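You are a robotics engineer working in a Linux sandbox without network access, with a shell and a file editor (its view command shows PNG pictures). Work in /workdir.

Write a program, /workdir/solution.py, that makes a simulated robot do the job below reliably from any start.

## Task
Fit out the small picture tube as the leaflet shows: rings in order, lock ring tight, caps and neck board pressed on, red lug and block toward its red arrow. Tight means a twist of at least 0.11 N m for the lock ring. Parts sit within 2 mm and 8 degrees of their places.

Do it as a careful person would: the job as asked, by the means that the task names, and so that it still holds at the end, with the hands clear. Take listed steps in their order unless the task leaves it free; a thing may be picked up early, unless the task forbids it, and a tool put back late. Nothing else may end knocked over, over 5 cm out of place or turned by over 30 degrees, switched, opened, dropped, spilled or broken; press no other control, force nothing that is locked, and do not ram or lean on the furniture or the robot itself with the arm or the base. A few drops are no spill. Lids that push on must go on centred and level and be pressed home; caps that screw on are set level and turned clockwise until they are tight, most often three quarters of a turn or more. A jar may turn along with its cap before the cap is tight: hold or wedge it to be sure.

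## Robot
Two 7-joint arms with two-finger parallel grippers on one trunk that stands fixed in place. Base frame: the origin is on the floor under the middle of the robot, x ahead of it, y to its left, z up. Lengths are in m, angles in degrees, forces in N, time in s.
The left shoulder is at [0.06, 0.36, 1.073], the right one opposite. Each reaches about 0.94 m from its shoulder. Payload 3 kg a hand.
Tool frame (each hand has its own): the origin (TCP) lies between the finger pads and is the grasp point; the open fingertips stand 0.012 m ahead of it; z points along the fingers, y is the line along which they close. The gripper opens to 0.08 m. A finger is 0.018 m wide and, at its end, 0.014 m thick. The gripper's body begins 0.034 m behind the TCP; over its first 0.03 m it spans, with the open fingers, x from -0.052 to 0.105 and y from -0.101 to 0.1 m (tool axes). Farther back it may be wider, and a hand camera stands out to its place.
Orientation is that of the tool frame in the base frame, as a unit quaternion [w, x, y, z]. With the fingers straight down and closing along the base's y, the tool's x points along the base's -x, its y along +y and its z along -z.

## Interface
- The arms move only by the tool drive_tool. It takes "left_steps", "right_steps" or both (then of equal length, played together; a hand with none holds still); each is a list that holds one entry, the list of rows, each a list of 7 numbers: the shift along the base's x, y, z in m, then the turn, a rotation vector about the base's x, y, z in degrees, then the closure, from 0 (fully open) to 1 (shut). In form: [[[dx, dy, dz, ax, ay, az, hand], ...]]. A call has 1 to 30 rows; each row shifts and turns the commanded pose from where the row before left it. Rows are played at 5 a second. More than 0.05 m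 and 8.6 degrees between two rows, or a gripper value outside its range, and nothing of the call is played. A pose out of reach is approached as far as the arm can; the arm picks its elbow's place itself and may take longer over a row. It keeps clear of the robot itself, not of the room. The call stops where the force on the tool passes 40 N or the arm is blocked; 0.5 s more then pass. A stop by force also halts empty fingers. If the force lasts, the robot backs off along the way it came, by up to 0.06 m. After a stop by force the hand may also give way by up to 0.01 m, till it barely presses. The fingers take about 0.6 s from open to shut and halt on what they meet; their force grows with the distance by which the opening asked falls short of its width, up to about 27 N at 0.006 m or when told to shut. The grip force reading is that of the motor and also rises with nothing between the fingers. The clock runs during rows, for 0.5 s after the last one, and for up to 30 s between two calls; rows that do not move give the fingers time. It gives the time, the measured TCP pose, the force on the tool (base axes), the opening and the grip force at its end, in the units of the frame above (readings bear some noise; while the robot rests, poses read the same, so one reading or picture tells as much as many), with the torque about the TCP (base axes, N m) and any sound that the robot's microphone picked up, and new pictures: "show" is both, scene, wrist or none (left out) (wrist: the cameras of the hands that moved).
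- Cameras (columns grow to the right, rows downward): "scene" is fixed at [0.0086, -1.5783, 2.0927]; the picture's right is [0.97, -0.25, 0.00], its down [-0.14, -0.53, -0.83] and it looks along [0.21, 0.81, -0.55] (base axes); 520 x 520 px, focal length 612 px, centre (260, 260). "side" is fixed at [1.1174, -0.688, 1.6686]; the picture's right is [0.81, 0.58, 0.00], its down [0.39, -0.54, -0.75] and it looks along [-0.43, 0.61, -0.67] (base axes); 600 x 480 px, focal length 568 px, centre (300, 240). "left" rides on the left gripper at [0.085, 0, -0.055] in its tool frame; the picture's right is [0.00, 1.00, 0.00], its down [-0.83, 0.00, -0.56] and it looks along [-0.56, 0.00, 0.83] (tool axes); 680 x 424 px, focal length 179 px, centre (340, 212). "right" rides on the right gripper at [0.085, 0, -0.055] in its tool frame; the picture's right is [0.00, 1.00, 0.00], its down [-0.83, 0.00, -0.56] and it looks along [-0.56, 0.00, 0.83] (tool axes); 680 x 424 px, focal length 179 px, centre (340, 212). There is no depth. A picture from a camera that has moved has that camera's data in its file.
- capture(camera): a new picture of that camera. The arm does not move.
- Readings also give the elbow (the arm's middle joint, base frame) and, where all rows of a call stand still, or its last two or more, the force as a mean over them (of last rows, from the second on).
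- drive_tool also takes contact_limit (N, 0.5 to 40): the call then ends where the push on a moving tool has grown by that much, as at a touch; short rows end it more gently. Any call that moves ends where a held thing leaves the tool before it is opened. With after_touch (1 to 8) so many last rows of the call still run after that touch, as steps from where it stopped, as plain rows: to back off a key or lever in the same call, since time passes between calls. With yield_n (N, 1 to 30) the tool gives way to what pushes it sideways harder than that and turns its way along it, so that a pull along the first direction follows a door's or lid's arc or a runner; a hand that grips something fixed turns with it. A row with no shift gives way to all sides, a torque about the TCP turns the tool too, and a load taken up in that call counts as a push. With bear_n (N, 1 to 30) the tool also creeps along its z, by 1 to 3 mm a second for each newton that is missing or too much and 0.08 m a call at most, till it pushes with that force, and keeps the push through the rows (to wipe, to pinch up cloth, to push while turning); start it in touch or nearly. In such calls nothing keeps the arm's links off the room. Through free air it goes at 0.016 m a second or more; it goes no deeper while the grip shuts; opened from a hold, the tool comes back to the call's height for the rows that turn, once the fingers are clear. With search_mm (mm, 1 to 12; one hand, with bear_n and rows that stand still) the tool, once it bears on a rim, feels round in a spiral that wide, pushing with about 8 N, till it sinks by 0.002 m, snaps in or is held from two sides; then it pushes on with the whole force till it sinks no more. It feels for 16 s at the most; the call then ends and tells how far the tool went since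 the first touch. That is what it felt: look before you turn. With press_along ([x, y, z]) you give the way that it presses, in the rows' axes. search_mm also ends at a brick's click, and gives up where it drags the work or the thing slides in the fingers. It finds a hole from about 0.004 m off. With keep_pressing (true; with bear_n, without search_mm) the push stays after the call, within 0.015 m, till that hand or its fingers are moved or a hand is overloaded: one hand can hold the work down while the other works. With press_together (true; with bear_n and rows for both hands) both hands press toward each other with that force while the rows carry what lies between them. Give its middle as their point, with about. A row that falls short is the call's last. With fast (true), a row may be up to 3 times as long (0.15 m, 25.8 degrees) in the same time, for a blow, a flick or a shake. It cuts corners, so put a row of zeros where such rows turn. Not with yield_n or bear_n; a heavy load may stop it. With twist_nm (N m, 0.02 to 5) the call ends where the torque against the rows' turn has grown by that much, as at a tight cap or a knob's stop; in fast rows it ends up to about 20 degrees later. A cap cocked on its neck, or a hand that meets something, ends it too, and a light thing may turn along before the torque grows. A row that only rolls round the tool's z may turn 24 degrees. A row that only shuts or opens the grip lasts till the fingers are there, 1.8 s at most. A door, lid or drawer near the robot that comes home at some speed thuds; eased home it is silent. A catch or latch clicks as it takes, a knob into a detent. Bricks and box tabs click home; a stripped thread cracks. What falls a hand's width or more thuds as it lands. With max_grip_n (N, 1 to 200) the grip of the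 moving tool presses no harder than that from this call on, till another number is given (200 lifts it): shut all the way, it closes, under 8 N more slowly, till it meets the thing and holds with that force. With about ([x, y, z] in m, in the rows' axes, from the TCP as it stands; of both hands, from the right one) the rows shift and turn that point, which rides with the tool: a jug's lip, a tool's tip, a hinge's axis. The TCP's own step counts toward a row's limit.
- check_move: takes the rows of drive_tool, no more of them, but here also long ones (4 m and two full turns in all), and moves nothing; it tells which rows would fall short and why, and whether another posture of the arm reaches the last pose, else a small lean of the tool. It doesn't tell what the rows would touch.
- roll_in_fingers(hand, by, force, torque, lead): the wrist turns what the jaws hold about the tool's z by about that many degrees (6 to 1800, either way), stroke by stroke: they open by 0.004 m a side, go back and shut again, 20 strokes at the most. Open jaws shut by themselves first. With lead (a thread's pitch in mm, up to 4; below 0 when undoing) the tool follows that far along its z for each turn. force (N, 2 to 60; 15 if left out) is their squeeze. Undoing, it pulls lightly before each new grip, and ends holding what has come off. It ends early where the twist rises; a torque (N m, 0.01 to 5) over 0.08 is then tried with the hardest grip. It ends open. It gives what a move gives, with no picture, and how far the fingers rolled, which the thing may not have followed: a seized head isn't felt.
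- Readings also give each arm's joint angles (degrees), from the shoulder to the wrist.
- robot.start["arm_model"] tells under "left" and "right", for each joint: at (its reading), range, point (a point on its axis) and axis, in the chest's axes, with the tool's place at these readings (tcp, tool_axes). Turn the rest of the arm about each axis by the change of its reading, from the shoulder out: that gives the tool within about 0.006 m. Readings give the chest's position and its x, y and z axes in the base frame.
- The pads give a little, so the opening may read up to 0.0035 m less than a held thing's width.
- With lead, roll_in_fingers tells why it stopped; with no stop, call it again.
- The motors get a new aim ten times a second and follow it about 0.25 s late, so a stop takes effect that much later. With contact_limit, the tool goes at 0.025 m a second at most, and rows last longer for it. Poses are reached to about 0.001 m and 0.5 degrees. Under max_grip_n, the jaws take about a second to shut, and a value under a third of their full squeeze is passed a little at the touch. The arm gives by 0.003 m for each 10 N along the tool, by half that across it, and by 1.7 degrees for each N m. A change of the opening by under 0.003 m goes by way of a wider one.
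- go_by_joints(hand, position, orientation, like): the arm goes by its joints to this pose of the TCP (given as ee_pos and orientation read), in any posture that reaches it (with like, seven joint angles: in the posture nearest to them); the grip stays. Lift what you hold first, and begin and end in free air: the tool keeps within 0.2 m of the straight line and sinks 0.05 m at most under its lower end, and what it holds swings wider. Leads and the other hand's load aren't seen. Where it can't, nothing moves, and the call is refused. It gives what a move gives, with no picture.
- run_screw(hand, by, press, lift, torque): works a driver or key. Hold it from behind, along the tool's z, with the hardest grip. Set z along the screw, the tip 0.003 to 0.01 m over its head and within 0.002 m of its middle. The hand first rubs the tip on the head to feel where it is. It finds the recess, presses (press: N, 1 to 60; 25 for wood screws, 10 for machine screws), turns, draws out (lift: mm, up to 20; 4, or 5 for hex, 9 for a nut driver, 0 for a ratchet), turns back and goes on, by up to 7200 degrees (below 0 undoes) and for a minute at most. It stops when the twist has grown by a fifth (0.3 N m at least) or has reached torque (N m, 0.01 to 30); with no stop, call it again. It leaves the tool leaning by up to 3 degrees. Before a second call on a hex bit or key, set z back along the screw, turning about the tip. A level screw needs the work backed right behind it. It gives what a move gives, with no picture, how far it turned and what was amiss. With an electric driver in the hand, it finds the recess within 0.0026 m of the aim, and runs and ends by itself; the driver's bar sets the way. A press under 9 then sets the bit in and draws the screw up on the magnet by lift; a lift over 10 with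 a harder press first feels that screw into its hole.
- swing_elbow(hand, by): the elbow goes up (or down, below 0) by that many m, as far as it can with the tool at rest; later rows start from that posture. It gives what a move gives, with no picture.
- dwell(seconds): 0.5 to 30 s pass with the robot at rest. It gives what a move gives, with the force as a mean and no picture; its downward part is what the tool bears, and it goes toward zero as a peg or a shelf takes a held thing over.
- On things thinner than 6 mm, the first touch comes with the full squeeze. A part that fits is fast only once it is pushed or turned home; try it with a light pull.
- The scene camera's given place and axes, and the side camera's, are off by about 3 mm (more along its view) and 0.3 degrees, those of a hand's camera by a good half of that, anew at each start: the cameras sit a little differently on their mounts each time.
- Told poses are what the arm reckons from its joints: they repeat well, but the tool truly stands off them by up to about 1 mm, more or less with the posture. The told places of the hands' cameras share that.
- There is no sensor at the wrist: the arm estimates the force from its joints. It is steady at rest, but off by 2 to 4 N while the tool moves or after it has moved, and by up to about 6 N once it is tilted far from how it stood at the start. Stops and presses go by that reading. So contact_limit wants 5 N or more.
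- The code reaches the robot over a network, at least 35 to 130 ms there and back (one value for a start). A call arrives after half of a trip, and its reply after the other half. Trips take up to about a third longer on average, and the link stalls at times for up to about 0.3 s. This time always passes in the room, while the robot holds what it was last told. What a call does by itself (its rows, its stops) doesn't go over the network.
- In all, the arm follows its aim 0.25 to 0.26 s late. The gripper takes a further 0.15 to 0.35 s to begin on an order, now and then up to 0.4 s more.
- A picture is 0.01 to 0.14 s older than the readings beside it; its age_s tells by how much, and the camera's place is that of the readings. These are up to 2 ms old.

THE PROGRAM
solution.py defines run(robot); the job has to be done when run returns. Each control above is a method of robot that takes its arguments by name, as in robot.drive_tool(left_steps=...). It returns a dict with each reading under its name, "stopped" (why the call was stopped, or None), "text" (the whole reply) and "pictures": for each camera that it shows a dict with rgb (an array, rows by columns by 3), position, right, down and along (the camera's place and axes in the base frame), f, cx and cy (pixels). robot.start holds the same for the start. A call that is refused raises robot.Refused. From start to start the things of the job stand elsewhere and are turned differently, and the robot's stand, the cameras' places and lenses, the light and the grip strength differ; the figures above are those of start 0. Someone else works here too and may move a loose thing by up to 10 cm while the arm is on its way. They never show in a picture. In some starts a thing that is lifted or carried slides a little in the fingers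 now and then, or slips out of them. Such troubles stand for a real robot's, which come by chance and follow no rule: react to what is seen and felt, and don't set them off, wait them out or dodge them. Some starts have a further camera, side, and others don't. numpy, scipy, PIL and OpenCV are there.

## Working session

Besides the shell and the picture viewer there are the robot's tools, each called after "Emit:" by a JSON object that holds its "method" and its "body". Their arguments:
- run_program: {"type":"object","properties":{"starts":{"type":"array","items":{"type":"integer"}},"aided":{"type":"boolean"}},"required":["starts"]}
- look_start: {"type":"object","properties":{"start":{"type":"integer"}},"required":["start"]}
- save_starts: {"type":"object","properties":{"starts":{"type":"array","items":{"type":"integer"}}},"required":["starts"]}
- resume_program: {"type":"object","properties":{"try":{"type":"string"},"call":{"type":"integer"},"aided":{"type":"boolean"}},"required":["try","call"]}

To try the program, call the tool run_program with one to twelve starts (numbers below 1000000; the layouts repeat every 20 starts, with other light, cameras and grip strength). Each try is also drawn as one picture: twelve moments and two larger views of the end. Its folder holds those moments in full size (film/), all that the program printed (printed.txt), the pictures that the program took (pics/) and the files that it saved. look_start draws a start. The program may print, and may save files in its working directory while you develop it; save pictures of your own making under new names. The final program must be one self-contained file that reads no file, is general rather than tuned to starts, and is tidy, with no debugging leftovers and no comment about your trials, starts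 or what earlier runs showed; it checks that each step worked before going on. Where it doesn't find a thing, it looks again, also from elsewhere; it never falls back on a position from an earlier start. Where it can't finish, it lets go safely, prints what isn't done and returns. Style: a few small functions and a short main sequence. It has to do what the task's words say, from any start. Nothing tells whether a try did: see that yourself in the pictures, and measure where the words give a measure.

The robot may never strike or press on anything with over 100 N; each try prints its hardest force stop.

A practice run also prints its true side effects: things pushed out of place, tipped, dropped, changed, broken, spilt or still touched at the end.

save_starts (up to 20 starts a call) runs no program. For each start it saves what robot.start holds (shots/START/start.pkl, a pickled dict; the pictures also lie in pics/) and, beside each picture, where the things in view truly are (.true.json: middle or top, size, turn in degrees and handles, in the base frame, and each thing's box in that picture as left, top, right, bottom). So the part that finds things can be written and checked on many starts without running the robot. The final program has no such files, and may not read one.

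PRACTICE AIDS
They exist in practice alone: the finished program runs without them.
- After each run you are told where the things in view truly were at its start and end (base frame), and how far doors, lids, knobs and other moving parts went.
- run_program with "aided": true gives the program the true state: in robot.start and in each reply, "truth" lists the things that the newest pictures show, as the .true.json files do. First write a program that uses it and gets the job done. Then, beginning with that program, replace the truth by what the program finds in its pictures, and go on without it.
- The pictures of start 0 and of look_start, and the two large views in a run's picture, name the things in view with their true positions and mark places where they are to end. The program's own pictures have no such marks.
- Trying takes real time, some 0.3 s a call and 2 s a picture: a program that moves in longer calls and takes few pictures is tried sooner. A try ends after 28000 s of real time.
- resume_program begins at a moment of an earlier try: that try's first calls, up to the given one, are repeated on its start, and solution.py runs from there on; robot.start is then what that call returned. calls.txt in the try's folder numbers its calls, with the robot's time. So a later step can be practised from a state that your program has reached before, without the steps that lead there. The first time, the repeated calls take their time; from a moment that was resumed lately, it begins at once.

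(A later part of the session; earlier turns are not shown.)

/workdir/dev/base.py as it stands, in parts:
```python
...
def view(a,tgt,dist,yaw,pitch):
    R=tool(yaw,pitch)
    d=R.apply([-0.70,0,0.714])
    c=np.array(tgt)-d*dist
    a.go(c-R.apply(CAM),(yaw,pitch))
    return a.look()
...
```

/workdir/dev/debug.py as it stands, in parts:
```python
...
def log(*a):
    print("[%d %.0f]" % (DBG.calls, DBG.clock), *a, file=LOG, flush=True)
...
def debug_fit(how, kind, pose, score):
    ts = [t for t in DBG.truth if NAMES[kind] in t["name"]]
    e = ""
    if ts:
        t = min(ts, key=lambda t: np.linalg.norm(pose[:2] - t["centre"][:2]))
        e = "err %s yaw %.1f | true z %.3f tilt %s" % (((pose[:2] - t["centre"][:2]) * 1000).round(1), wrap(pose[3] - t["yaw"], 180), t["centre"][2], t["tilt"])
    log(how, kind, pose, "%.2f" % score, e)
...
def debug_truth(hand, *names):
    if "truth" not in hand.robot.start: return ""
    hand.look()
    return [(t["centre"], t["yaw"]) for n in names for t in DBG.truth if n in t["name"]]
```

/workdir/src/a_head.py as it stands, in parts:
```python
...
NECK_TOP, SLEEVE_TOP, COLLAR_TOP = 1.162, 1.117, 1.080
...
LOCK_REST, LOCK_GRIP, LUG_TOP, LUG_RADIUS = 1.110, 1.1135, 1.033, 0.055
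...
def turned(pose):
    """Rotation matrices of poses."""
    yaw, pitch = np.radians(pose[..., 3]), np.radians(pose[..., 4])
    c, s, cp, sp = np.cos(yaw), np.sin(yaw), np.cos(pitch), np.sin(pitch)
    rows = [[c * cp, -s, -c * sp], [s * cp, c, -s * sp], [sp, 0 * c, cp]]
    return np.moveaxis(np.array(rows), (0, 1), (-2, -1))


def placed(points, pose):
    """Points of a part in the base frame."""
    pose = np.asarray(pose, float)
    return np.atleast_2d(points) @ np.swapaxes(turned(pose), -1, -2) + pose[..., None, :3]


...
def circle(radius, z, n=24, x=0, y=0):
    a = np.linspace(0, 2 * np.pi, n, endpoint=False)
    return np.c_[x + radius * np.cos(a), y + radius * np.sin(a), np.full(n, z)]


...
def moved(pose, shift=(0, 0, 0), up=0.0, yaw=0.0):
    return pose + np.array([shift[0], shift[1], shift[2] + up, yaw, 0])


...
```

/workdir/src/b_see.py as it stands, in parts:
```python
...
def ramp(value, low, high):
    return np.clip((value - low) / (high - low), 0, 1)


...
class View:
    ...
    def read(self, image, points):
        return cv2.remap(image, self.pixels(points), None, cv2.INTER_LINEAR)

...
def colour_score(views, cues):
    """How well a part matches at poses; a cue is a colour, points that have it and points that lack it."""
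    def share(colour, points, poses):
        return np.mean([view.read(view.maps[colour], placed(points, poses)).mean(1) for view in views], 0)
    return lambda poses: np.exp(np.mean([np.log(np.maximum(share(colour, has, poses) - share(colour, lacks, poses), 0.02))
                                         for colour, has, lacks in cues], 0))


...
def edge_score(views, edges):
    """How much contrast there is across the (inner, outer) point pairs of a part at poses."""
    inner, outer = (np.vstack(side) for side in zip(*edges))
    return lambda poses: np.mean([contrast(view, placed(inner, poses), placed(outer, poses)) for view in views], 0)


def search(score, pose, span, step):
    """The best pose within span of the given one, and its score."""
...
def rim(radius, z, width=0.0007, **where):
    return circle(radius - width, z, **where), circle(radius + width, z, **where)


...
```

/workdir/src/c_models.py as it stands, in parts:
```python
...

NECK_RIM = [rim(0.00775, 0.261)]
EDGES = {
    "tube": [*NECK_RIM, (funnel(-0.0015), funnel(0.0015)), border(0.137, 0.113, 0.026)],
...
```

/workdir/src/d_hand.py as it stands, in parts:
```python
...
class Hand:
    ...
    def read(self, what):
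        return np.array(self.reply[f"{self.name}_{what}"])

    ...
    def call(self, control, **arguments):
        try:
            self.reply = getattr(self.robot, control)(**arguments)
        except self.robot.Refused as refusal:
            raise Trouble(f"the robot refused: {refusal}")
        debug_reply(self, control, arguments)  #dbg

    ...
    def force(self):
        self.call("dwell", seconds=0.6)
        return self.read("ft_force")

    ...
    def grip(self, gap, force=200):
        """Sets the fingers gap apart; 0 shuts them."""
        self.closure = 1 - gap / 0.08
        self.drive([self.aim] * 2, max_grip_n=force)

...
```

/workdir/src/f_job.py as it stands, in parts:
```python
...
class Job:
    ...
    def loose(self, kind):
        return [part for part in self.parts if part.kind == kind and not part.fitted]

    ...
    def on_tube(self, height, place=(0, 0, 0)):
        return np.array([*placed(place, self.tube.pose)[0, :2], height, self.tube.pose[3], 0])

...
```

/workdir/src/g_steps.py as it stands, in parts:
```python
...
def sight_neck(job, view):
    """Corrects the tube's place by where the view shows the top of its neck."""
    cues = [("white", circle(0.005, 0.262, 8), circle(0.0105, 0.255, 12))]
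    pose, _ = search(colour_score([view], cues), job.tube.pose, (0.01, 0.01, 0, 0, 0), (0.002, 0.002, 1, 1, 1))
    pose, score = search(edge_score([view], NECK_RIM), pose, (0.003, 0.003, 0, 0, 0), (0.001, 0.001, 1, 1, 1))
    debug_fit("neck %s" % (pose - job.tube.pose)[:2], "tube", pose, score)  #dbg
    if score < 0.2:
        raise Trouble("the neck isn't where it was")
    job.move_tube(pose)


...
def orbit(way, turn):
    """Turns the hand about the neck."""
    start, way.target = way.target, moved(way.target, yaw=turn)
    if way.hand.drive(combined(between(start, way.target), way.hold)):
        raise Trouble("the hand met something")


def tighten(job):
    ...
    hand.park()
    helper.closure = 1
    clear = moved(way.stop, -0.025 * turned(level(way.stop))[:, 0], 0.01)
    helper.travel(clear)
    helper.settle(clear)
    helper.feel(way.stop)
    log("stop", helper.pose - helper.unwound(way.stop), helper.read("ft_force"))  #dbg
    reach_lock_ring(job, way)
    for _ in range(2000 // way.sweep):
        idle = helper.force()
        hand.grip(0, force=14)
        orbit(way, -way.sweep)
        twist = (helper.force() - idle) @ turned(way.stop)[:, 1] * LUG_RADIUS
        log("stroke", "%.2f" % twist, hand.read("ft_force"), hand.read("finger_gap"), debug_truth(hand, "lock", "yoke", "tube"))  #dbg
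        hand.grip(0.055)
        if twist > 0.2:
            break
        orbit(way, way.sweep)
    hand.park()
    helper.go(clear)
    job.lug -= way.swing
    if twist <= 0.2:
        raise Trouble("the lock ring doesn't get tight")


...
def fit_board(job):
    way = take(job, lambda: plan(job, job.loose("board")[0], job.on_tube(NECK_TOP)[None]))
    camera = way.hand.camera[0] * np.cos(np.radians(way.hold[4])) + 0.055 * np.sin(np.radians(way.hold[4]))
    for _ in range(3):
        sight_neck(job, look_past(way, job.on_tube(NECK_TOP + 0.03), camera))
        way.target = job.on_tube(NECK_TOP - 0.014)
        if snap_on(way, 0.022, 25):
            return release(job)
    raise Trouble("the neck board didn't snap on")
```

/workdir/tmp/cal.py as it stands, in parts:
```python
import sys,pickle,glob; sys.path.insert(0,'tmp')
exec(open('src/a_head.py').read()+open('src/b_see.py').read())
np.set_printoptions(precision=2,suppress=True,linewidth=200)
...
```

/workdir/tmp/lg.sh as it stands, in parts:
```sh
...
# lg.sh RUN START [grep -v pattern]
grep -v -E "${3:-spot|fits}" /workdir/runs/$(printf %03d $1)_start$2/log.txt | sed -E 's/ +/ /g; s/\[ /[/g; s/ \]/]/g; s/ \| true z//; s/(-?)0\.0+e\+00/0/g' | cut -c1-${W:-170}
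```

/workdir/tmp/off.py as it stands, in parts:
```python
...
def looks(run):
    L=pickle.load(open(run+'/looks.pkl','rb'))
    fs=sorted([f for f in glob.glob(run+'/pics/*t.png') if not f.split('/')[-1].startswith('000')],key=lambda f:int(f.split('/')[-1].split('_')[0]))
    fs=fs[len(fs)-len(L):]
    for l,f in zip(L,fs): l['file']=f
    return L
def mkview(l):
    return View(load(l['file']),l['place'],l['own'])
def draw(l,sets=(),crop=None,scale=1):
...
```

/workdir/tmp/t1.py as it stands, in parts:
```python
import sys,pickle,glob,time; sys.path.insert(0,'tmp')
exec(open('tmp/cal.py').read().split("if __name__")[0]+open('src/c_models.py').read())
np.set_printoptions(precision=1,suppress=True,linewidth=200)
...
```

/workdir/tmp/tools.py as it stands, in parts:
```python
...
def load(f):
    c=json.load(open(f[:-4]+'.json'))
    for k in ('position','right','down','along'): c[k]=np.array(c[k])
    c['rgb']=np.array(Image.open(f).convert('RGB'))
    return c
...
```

View /workdir/tmp/o.png

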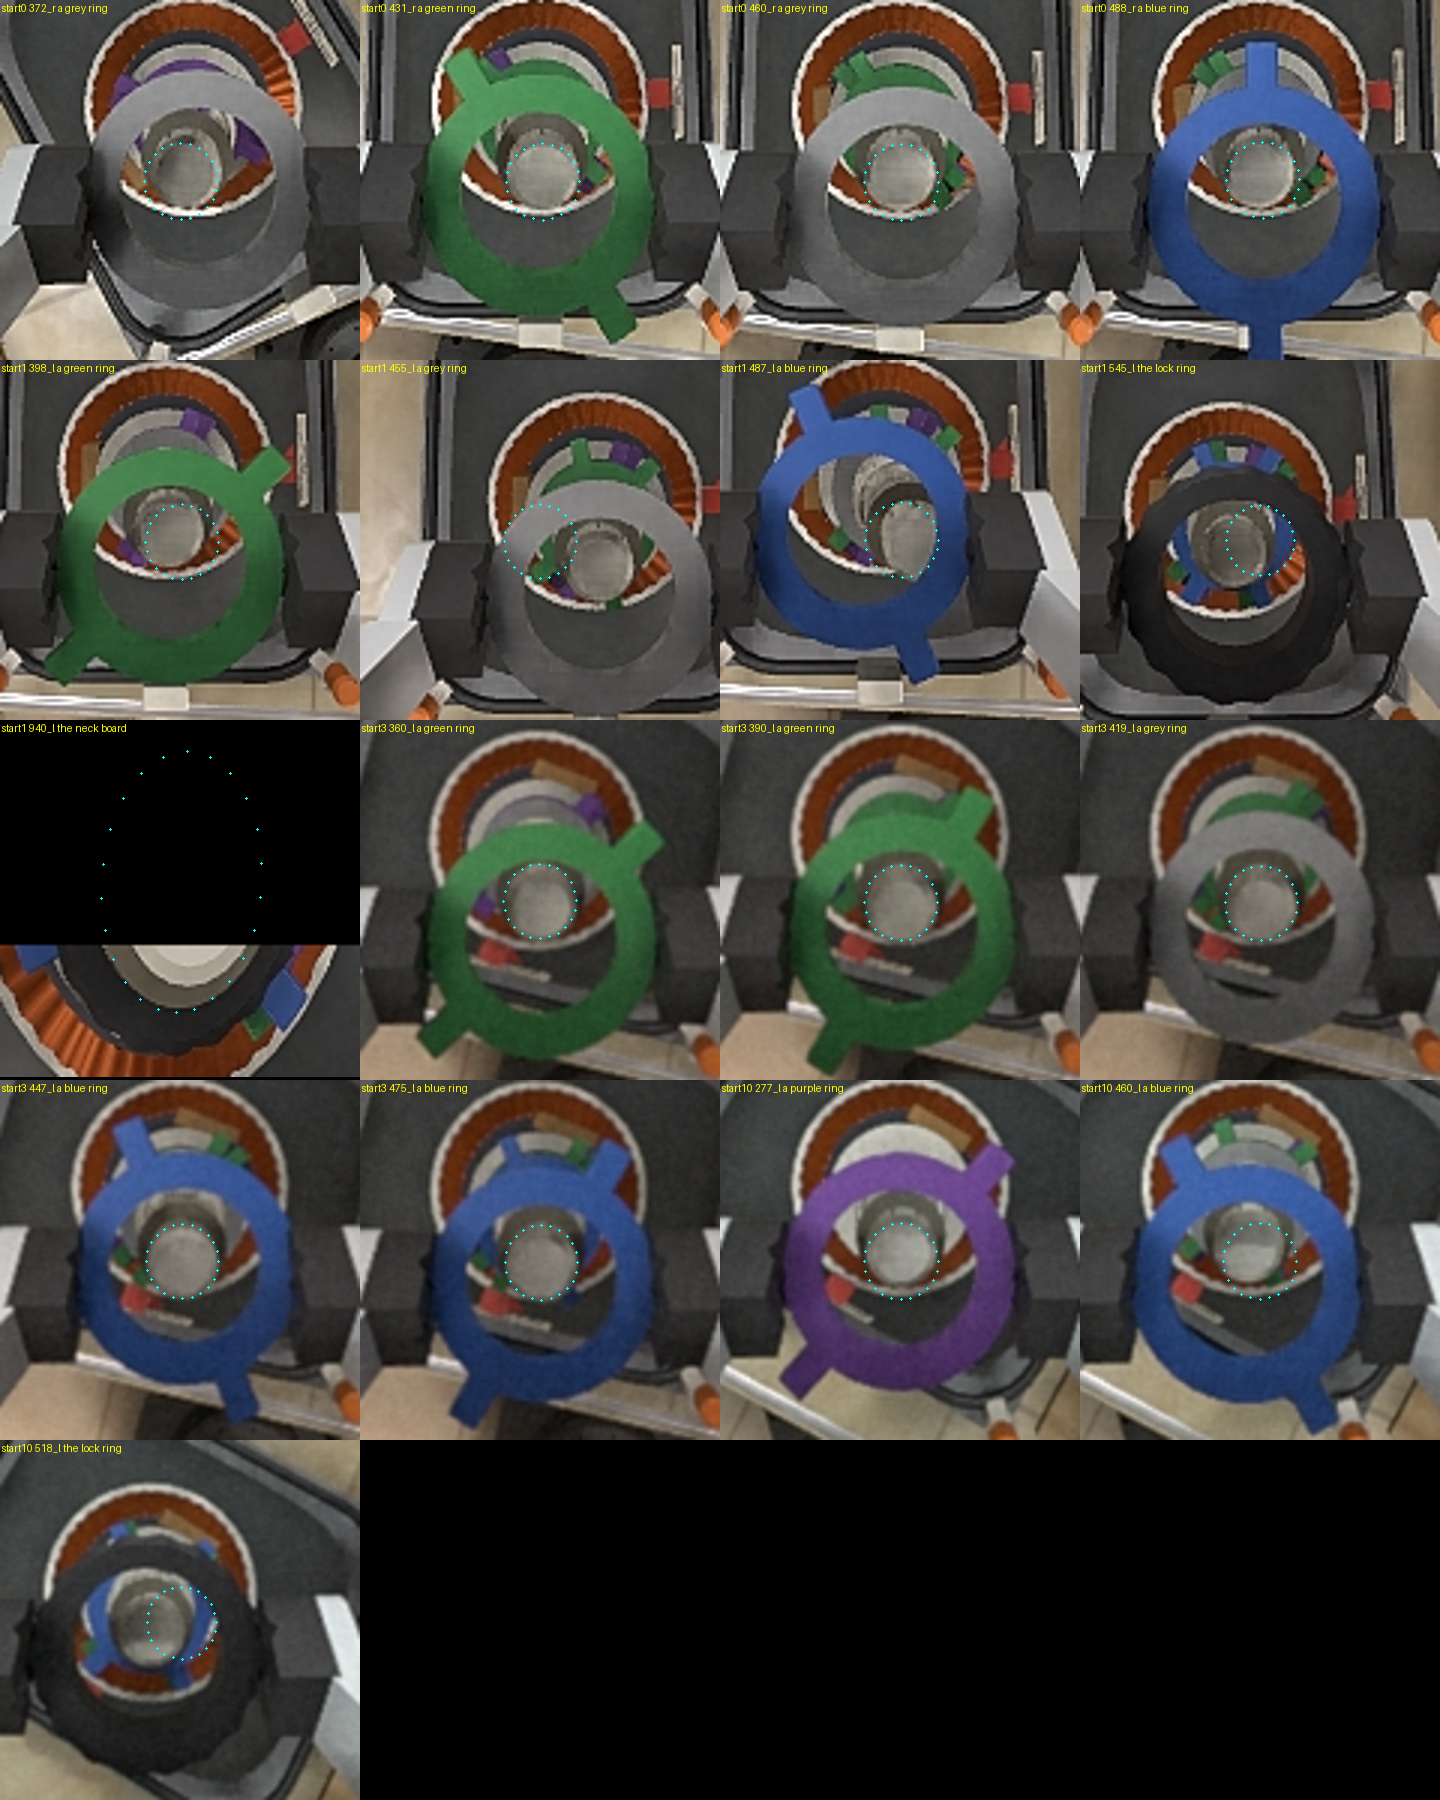

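```bash
cd /workdir; cat > tmp/n1.py <<'E'
exec(open('/workdir/tmp/off.py').read())
import re,os
if not os.path.exists('tmp/necks.pkl') or len(sys.argv)>1:
  S=[]
  for run in sorted(glob.glob('runs/0[12][90]_start*')+glob.glob('runs/02[1-9]_start*')):
    if not os.path.exists(run+'/looks.pkl'): continue
    L={l['call']:l for l in looks(run)}
    for line in open(run+'/log.txt'):
        m=re.match(r'\[(\d+) \d+\] neck .*tube \[(.*?)\] ([\d.]+) err \[(.*?)\]',line)
        if m:
            p=np.array(m[2].split(),float); e=np.array(m[4].split(),float); p[:2]-=e/1000
            S.append((run[5:],L[int(m[1])],p,e))
  pickle.dump(S,open('tmp/necks.pkl','wb'))
S=pickle.load(open('tmp/necks.pkl','rb'))
def disc_score(view,ri=0.0066,ro=0.0082,k=2,g=3):
    inside=np.vstack([circle(0.003,0.262,6),circle(ri,0.262,18)]); outside=circle(ro,0.2615,24)
    def score(poses):
        a,b=(view.read(view.rgb,placed(p,poses)) for p in (inside,outside))
        m=a.mean(1,keepdims=True)
        da,db=(np.tanh(g*np.linalg.norm(c-m,axis=2)/(m.mean(2)+25)).mean(1) for c in (a,b))
        chroma=np.ptp(m[:,0],axis=1)/(m[:,0].mean(1)+25)
        return np.nan_to_num(db-k*da-ramp(chroma,0.2,0.6),nan=-1)
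    return score
V=[mkview(l) for _,l,_,_ in S]
for kw in (dict(),dict(ri=0.006,ro=0.008),dict(ri=0.0066,ro=0.0076,k=1.5),dict(k=1),dict(ri=0.007,ro=0.0084,k=1.5)):
    R=[]
    for (run,l,p,e),v in zip(S,V):
        q,s=search(disc_score(v,**kw),p,(0.012,0.012,0,0,0),(0.001,0.001,1,1,1))
        _,s2=search(disc_score(v,**kw),moved(p,(0.03,0.0,0)),(0.012,0.012,0,0,0),(0.002,0.002,1,1,1))
        R.append([*((q-p)[:2]*1000),s,s2])
    R=np.array(R); E=np.hypot(R[:,0],R[:,1]); grp=np.array([hash((run,l['hand'],l['tag'][-4:]=='ring' and 'tight' not in l['tag'])) for run,l,_,_ in S])
    dev=np.array([np.linalg.norm(R[i,:2]-np.median(R[grp==grp[i],:2],0)) for i in range(len(R))])
    print(kw,'mean %.2f dev %.2f'%(E.mean(),dev.mean()),'score',np.percentile(R[:,2],[0,5,50]).round(2),'false',np.percentile(R[:,3],[50,95,100]).round(2),[(S[i][0],S[i][1]['tag'][-9:],R[i].round(1)) for i in np.where(E>2.5)[0]])
E
python3 tmp/n1.py
```

```text
{} mean 2.42 dev 1.84 score [-0.21 -0.08  0.16] false [0.12 0.22 0.26] [('020_start0', 'blue ring', array([-11.5,  -8.6,   0. ,   0.1])), ('020_start0', 'blue ring', array([-11.6,  -9.4,  -0. ,   0.1])), ('020_start1', 'reen ring', array([-12.2,  -8.1,  -0.2,   0.1])), ('020_start1', 'blue ring', array([11.2, 11.9, -0.2,  0.1])), ('020_start1', 'eck board', array([-4.7,  1.9,  0.2,  0.3])), ('020_start10', 'blue ring', array([ -9.7, -11.4,  -0.1,   0.2])), ('020_start10', 'lock ring', array([ 4.2,  2.3, -0.1,  0.2]))]
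{'ri': 0.006, 'ro': 0.008} mean 1.66 dev 1.20 score [-0.19 -0.04  0.26] false [0.17 0.31 0.31] [('020_start0', 'blue ring', array([-11. ,  -9.5,  -0. ,   0.1])), ('020_start1', 'blue ring', array([2.7, 1.8, 0. , 0.1])), ('020_start1', 'lock ring', array([ 5.4, -2.1,  0.1,  0.2])), ('020_start1', 'eck board', array([-2.9,  1.1,  0.2,  0.3])), ('020_start10', 'lock ring', array([4.9, 1.2, 0. , 0.2])), ('020_start3', 'blue ring', array([2.5, 1.3, 0.6, 0.1])), ('020_start3', 'lock ring', array([ 9.1,  2.7, -0. ,  0.2]))]
{'ri': 0.0066, 'ro': 0.0076, 'k': 1.5} mean 2.26 dev 1.68 score [-0.04  0.05  0.19] false [0.12 0.19 0.21] [('020_start0', 'rple ring', array([2.4, 0.9, 0.1, 0.1])), ('020_start0', 'blue ring', array([-11.5,  -8.6,   0.1,   0.1])), ('020_start0', 'blue ring', array([-12. ,  -9.2,   0.1,   0.1])), ('020_start0', 'lock ring', array([ 5.1, -0.7,  0.1,  0.1])), ('020_start1', 'rple ring', array([ 2.8, -0.2,  0.1,  0.1])), ('020_start1', 'blue ring', array([10. , 11.7, -0. ,  0.1])), ('020_start1', 'eck board', array([6.7, 2. , 0.2, 0.2])), ('020_start10', 'blue ring', array([ -9.7, -11.4,  -0. ,   0.2]))]
{'k': 1} mean 1.75 dev 1.18 score [0.21 0.28 0.49] false [0.27 0.35 0.45] [('020_start0', 'blue ring', array([-1.9, -2. ,  0.4,  0.2])), ('020_start0', 'blue ring', array([-11.4,  -9.7,   0.3,   0.2])), ('020_start1', 'blue ring', array([12.2, 11.9,  0.3,  0.2])), ('020_start1', 'eck board', array([-4.7,  1.9,  0.2,  0.4]))]
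{'ri': 0.007, 'ro': 0.0084, 'k': 1.5} mean 2.44 dev 1.75 score [-0.03  0.06  0.28] false [0.15 0.27 0.3 ] [('020_start0', 'blue ring', array([-11.7,  -8.7,   0.1,   0.1])), ('020_start0', 'blue ring', array([-11.2,  -9.6,   0.1,   0.1])), ('020_start1', 'reen ring', array([-12.3,  -8.2,  -0. ,   0.1])), ('020_start1', 'blue ring', array([12.1, 11.6,  0. ,  0.2])), ('020_start1', 'lock ring', array([ 4.2, -1.4,  0.1,  0.1])), ('020_start1', 'eck board', array([-4.7,  2.1,  0.2,  0.3])), ('020_start10', 'lock ring', array([7. , 0.1, 0.1, 0.1])), ('020_start3', 'lock ring', array([8.4, 2.4, 0.1, 0.2]))]
```

```bash
cd /workdir; cat > tmp/n2.py <<'E'
src=open('/workdir/tmp/n1.py').read()
exec(src[:src.index('def disc_score')])
S=[s for s in S if 'yoke' not in s[1]['tag']]
V=[mkview(l) for _,l,_,_ in S]
Y=0.122
def A(v,p):
    cues=[("orange",circle(0.041,Y+0.010),circle(0.054,Y,24)),("white",circle(0.0478,Y+0.003,36),circle(0.054,Y,24))]
    return search(colour_score([v],cues),p,(0.012,0.012,0,0,0),(0.002,0.002,1,1,1))
def B(v,p):
    q,s=A(v,p); return search(edge_score([v],[rim(0.0462,Y+0.004,n=48)]),q,(0.002,0.002,0,0,0),(0.001,0.001,1,1,1))
def C(v,p):
    q,s=A(v,p); return search(edge_score([v],[rim(0.0462,Y+0.004,n=48),rim(0.0075,0.261)]),q,(0.003,0.003,0,0,0),(0.001,0.001,1,1,1))
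def D(v,p):
    return search(edge_score([v],[rim(0.0462,Y+0.004,n=48),rim(0.0075,0.261)]),p,(0.01,0.01,0,0,0),(0.001,0.001,1,1,1))
def E_(v,p):
    return search(edge_score([v],[rim(0.0462,Y+0.004,n=48),rim(0.049,Y+0.002,n=48),rim(0.0075,0.261)]),p,(0.01,0.01,0,0,0),(0.001,0.001,1,1,1))
for f in (A,B,C,D,E_):
    R=[]
    for (run,l,p,e),v in zip(S,V):
        q,s=f(v,p); _,s2=f(v,moved(p,(0.02,0.02,0)))
        R.append([*((q-p)[:2]*1000),s,s2])
    R=np.array(R); E=np.hypot(R[:,0],R[:,1]); grp=np.array([hash((run,l['hand'],l['tag'][-4:]=='ring' and 'tight' not in l['tag'])) for run,l,_,_ in S])
    dev=np.array([np.linalg.norm(R[i,:2]-np.median(R[grp==grp[i],:2],0)) for i in range(len(R))])
    print(f.__name__,R[:,:2].mean(0),'mean %.2f dev %.2f'%(E.mean(),dev.mean()),'score',np.percentile(R[:,2],[0,5,50]).round(2),'false',np.percentile(R[:,3],[50,95,100]).round(2),[(S[i][0][4:],S[i][1]['tag'][-9:],R[i].round(1)) for i in np.where(E>2.5)[0]][:6],(E>2.5).sum())
ims=[draw(l,[placed(circle(0.0462,Y+0.004,48),p),placed(circle(0.0075,0.261),p)],(p[:3]+(0,0,0.2),70),3) for run,l,p,e in S[2::14]]
row(ims,'tmp/o.png',4)
E
python3 tmp/n2.py
```

```text
A [0.3659 0.3409] mean 0.97 dev 0.50 score [0.25 0.56 0.64] false [0.08 0.18 0.19] [] 0
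B [0.2517 0.2773] mean 0.89 dev 0.42 score [0.23 0.38 0.48] false [0.14 0.31 0.33] [('start0', 'eck board', array([-2.5, -2.9,  0.2,  0.1])), ('start1', 'eck board', array([ 3.5, -2.8,  0.3,  0.1]))] 2
C [0.3443 0.2466] mean 0.80 dev 0.46 score [0.27 0.37 0.46] false [0.17 0.32 0.39] [('start1', 'eck board', array([ 3.7, -2.8,  0.3,  0.1]))] 1
D [0.292  0.2898] mean 0.75 dev 0.42 score [0.27 0.37 0.46] false [0.2  0.25 0.27] [] 0
E_ [0.6898 0.1153] mean 1.19 dev 0.69 score [0.24 0.3  0.37] false [0.16 0.2  0.22] [('start2', 'rple ring', array([2.8, 1. , 0.4, 0.1]))] 1
```

View /workdir/tmp/o.png

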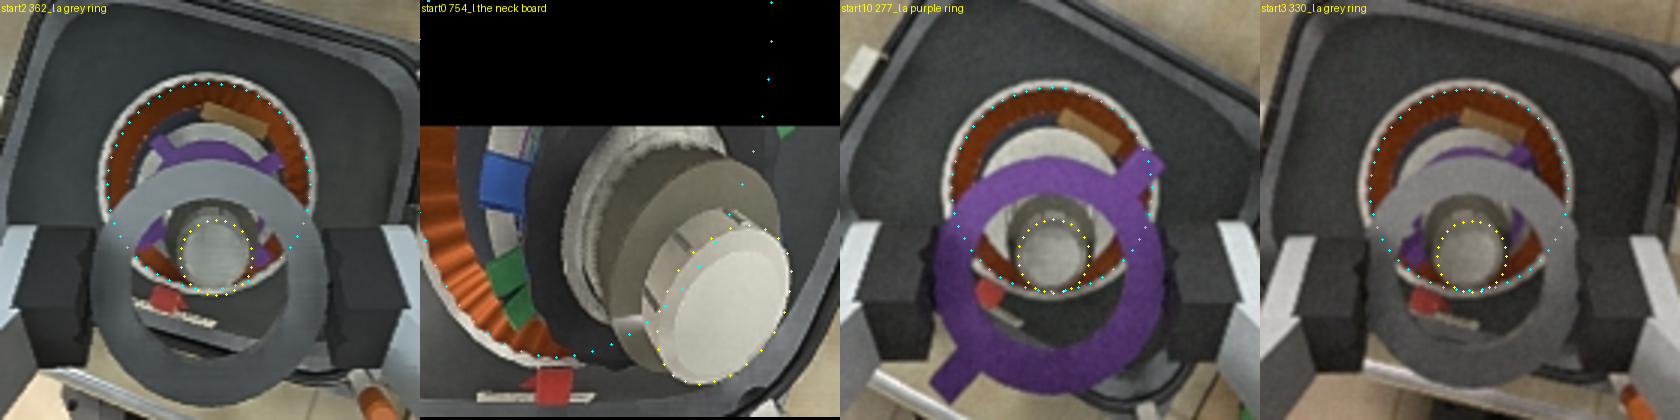

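```bash
cd /workdir; cat > tmp/v1.py <<'E'
exec(open('/workdir/tmp/off.py').read())
for j in pickle.load(open('runs/020_start7/joints.pkl','rb')):
    if 126<=j[0]<=134: print(j[:3])
L=looks('runs/020_start7')
for l in L:
    if l['call'] in (73,76): print(l['call'],l['pose'],[(t['centre'],t['tilt']) for t in l['truth'] if 'cap' in t['name']])
E
python3 tmp/v1.py; sed -n '126,134p' runs/020_start7/calls.txt | tr '\n' ';'; grep "^\[13[0-3] " runs/020_start7/log.txt | cut -c1-200; for s in 0 1 3 10; do echo $s; grep held runs/020_start$s/log.txt | sed -E 's/.*held \[ *(.*)\] tilt ([0-9]+) yaw (-?[0-9]+).*/\1 \2/' | awk '{printf "(%.0f %.0f %.0f t%d) ",$1,$2,$3,$4}'; echo; done; grep -h "coil seated\|nearer\|coil in" runs/020*/log.txt | cut -c1-110; grep -h ">> .*touch" runs/020*/log.txt | wc -l;  grep -h "took" runs/020*/log.txt | sed -E 's/.*took \[ *//; s/\]//' | awk '$3>0.0015' 
```

```text
(126, 'left', array([   0.663 ,   -0.18  ,    0.9475, -210.0844,  -30.2145]))
(127, 'left', array([   0.6632,   -0.1799,    0.9232, -210.0844,  -30.157 ]))
(128, 'left', array([   0.6633,   -0.1803,    0.9252, -210.0844,  -30.2145]))
(129, 'left', array([   0.663 ,   -0.1806,    0.9251, -210.1304,  -29.8579]))
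(130, 'left', array([   0.6631,   -0.1801,    0.9493, -210.1633,  -29.8292]))
(131, 'left', array([   0.6631,   -0.1798,    1.2179, -210.1548,  -29.7222]))
(132, 'left', array([   0.5673,    0.348 ,    1.2185, -140.3165,  -30.0108]))
(133, 'left', array([   0.5679,    0.3479,    1.0793, -140.2843,  -29.9732]))
(134, 'left', array([   0.5664,    0.3481,    1.0795, -140.2403,  -30.0397]))
73 [  0.7035  -0.1964   0.9963 134.7379 -35.7582] [([0.502, -0.149, 0.908], 0), ([0.754, -0.013, 0.908], 90), ([0.665, -0.182, 0.908], 0), ([0.753, -0.177, 0.908], 87)]
76 [  0.7523  -0.1762   0.9607 134.952  -36.7532] [([0.502, -0.149, 0.908], 0), ([0.754, -0.013, 0.908], 90), ([0.665, -0.182, 0.908], 0), ([0.733, -0.23, 0.908], 87)]
126 222.8 s drive_tool;127 225.0 s drive_tool;128 225.8 s drive_tool;129 227.2 s drive_tool;130 228.4 s drive_tool;131 230.4 s drive_tool;132 234.6 s drive_tool;133 236.1 s drive_tool;134 238.3 s drive_tool;[133 236]   >> l heard: thud, thud|stopped in row 5 (left hand): the held thing left the tool [   0.5679    0.3479    1.0793 -140.2843  -29.9732] [ 0.2 -0.3  1. ]
[133 236] TROUBLE a cap it slipped out of the fingers
[133 236] ===== a cap
0
(0 0 13 t0) (0 1 8 t0) (0 151 0 t0) (0 -0 9 t0) (0 205 0 t0) (-1 0 9 t0) (0 253 0 t0) (0 0 8 t0) (0 296 0 t0) (-1 -5 47 t0) (-0 0 2 t0) (0 0 2 t0) (0 1 1 t0) (0 481 0 t0) (0 487 0 t0) (0 493 0 t0) (-2 0 2 t0) (0 566 0 t0) (-0 1 1 t0) (0 1 2 t0) (0 0 1 t0) (0 -0 1 t0) (0 735 0 t0) (0 1 1 t0) (-1 0 5 t0) (0 1152 0 t0) 
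1
(0 1 12 t0) (0 96 0 t0) (-0 -1 8 t3) (0 168 0 t0) (0 -1 10 t0) (0 222 0 t0) (1 0 10 t2) (0 271 0 t0) (-0 1 9 t6) (0 371 0 t0) (-0 -5 48 t0) (1 -0 1 t0) (1 -0 1 t0) (1 0 2 t0) (1 -0 2 t0) (0 584 0 t0) (0 -0 1 t0) (1 0 1 t0) (0 667 0 t0) (0 676 0 t0) (-1 0 1 t2) (0 722 0 t0) (0 0 3 t0) (1 -0 6 t1) (0 798 0 t0) (0 807 0 t0) (0 1407 0 t0) 
3
(0 0 12 t0) (1 -0 9 t0) (0 142 0 t0) (-1 -0 8 t1) (0 190 0 t0) (1 0 8 t1) (0 238 0 t0) (2 -0 9 t0) (0 288 0 t0) (1 -6 48 t0) (0 1 2 t0) (1 -0 2 t0) (0 428 0 t0) (-3 0 2 t0) (0 472 0 t0) (0 0 2 t0) (1 -0 2 t0) (0 -0 1 t0) (0 583 0 t0) (-1 0 2 t1) (0 622 0 t0) (1 0 2 t0) (-0 -0 4 t0) (0 1075 0 t0) 
10
(0 1 13 t0) (0 -1 8 t0) (0 131 0 t0) (2 0 8 t0) (0 179 0 t0) (2 0 9 t0) (0 230 0 t0) (0 0 9 t0) (0 281 0 t0) (-0 -5 48 t0) (0 0 3 t1) (0 378 0 t0) (-3 -0 2 t0) (0 -0 3 t0) (1 -0 2 t0) (-3 1 2 t0) (0 -0 2 t0) (0 588 0 t0) (2 -0 3 t0) (0 626 0 t0) (0 634 0 t0) (1 0 2 t1) (-1 0 7 t0) (0 705 0 t0) (0 714 0 t0) (0 1099 0 t0) 
[46 72] coil in hand [ 0.0001 -0.0003 -0.0001  0.2812 -9.6892] 0.23
[49 77] nearer 21.226183841227407 0.7204996692263712 0.0
[57 98] coil seated [-0.0007  0.0002 -0.0006 -0.1875  0.375 ] 0.20672345
[49 84] coil in hand [  0.0009   0.0007   0.      -0.3125 -11.3955] 0.24
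[54 96] nearer 5.518141665774678 1.5007475159200225 0.0
[62 116] coil seated [-0.0009  0.0004 -0.0006 -0.2812  0.75  ] 0.22333461
[49 70] coil in hand [ 0.0008 -0.0008 -0.0008 -0.0938 -8.9218] 0.27
[60 87] coil seated [ 0.0004  0.0002 -0.001   0.375   0.    ] 0.17710315
[45 75] coil in hand [  0.0007   0.0003   0.0006  -0.25   -10.102 ] 0.27
[57 97] coil seated [0.0008 0.0001 0.0016 0.125  0.0938] 0.22103833
[57 78] coil in hand [ -0.0007  -0.0004   0.0004   0.5938 -11.0094] 0.23
[68 94] coil seated [ 0.0001  0.0006  0.0003 -0.0938 -0.0938] 0.16516547
[54 84] coil in hand [-0.0008  0.0007  0.      0.0312 -9.543 ] 0.24
[65 104] coil seated [ 0.0001 -0.0009  0.0001 -0.0625  0.125 ] 0.18467323
103
-0.0007  0.      0.0037 -0.3369 -0.0831 0.0148
0.0001 -0.0007  0.0052 -0.1304  0.1421 0.0144
```

```bash
cd /workdir; grep -h -o "the commanded pose now li.*" runs/0*/printed.txt | sort | uniq -c | sort -rn | head -3; cp -r src tmp/src_v2; python3 - <<'E'
def sub(f,a,b):
    s=open('src/'+f).read(); assert a in s,(f,a); open('src/'+f,'w').write(s.replace(a,b))
sub('b_see.py','None, cv2.INTER_LINEAR)','None, cv2.INTER_LINEAR, borderMode=cv2.BORDER_REPLICATE)')
# neck sighting
sub('c_models.py','''NECK_RIM = [rim(0.00775, 0.261)]
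''','''NECK_TOP_CUES, NECK_RIM = [("white", circle(0.005, 0.262, 8), circle(0.0105, 0.255, 12))], [rim(0.0076, 0.261)]
YOKE_RIM_CUES = [("orange", circle(0.041, 0.132), circle(0.054, 0.122)), ("white", circle(0.0478, 0.125, 36), circle(0.054, 0.122))]
YOKE_RIM = [rim(0.0462, 0.126, n=48)]
''')
sub('g_steps.py','''    """Corrects the tube's place by where the view shows the top of its neck."""
    cues = [("white", circle(0.005, 0.262, 8), circle(0.0105, 0.255, 12))]
    pose, _ = search(colour_score([view], cues), job.tube.pose, (0.01, 0.01, 0, 0, 0), (0.002, 0.002, 1, 1, 1))
    pose, score = search(edge_score([view], NECK_RIM), pose, (0.003, 0.003, 0, 0, 0), (0.001, 0.001, 1, 1, 1))
    debug_fit("neck %s" % (pose - job.tube.pose)[:2], "tube", pose, score)  #dbg
    if score < 0.2:
''','''    """Corrects the tube's place by where the view shows the top of its neck and, once it is on, the yoke's rim."""
    cues, edges = (NECK_TOP_CUES, NECK_RIM) if job.loose("yoke") else (YOKE_RIM_CUES, NECK_RIM + YOKE_RIM)
    pose, match = search(colour_score([view], cues), job.tube.pose, (0.01, 0.01, 0, 0, 0), (0.002, 0.002, 1, 1, 1))
    pose, score = search(edge_score([view], edges), pose, (0.002, 0.002, 0, 0, 0), (0.001, 0.001, 1, 1, 1))
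    debug_fit("neck %s %.2f" % ((pose - job.tube.pose)[:2], match), "tube", pose, score)  #dbg
    if match + score < 0.55:
''')
sub('g_steps.py','''    camera = way.hand.camera[0] * np.cos(np.radians(way.hold[4])) + 0.055 * np.sin(np.radians(way.hold[4]))
''','')
sub('g_steps.py','job.on_tube(NECK_TOP + 0.03), camera)','job.on_tube(NECK_TOP + 0.05), 0.055)')
# tightening
sub('d_hand.py','''        self.call("dwell", seconds=0.6)''','''        self.call("dwell", seconds=2)''')
sub('g_steps.py','''    for _ in range(2000 // way.sweep):
        idle = helper.force()
        hand.grip(0, force=14)
        orbit(way, -way.sweep)
        twist = (helper.force() - idle) @ turned(way.stop)[:, 1] * LUG_RADIUS
        log("stroke", "%.2f" % twist, hand.read("ft_force"), hand.read("finger_gap"), debug_truth(hand, "lock", "yoke", "tube"))  #dbg
        hand.grip(0.055)
        if twist > 0.2:
''','''    for stroke in range(2000 // way.sweep):
        hand.grip(0, force=20 if stroke * way.sweep < 1400 else 200)
        orbit(way, -way.sweep)
        loaded = helper.force()
        log("   ", hand.read("ft_force"), hand.read("finger_gap"), debug_truth(hand, "lock", "yoke", "tube"))  #dbg
        hand.grip(0.055)
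        twist = (loaded - helper.force()) @ turned(way.stop)[:, 1] * LUG_RADIUS
        log("stroke", "%.2f" % twist)  #dbg
        if twist > 0.2:
''')
E
sed -n '/def debug_truth/,$p' dev/debug.py
```

```text
      9 the commanded pose now lies on the row's line, as far along as the tool got
      6 the commanded pose now lies on the row's line, as far along as the tool go"]
      1 the commanded pose now li
def debug_truth(hand, *names):
    if "truth" not in hand.robot.start: return ""
    hand.look()
    return [(t["centre"], t["yaw"]) for n in names for t in DBG.truth if n in t["name"]]
```

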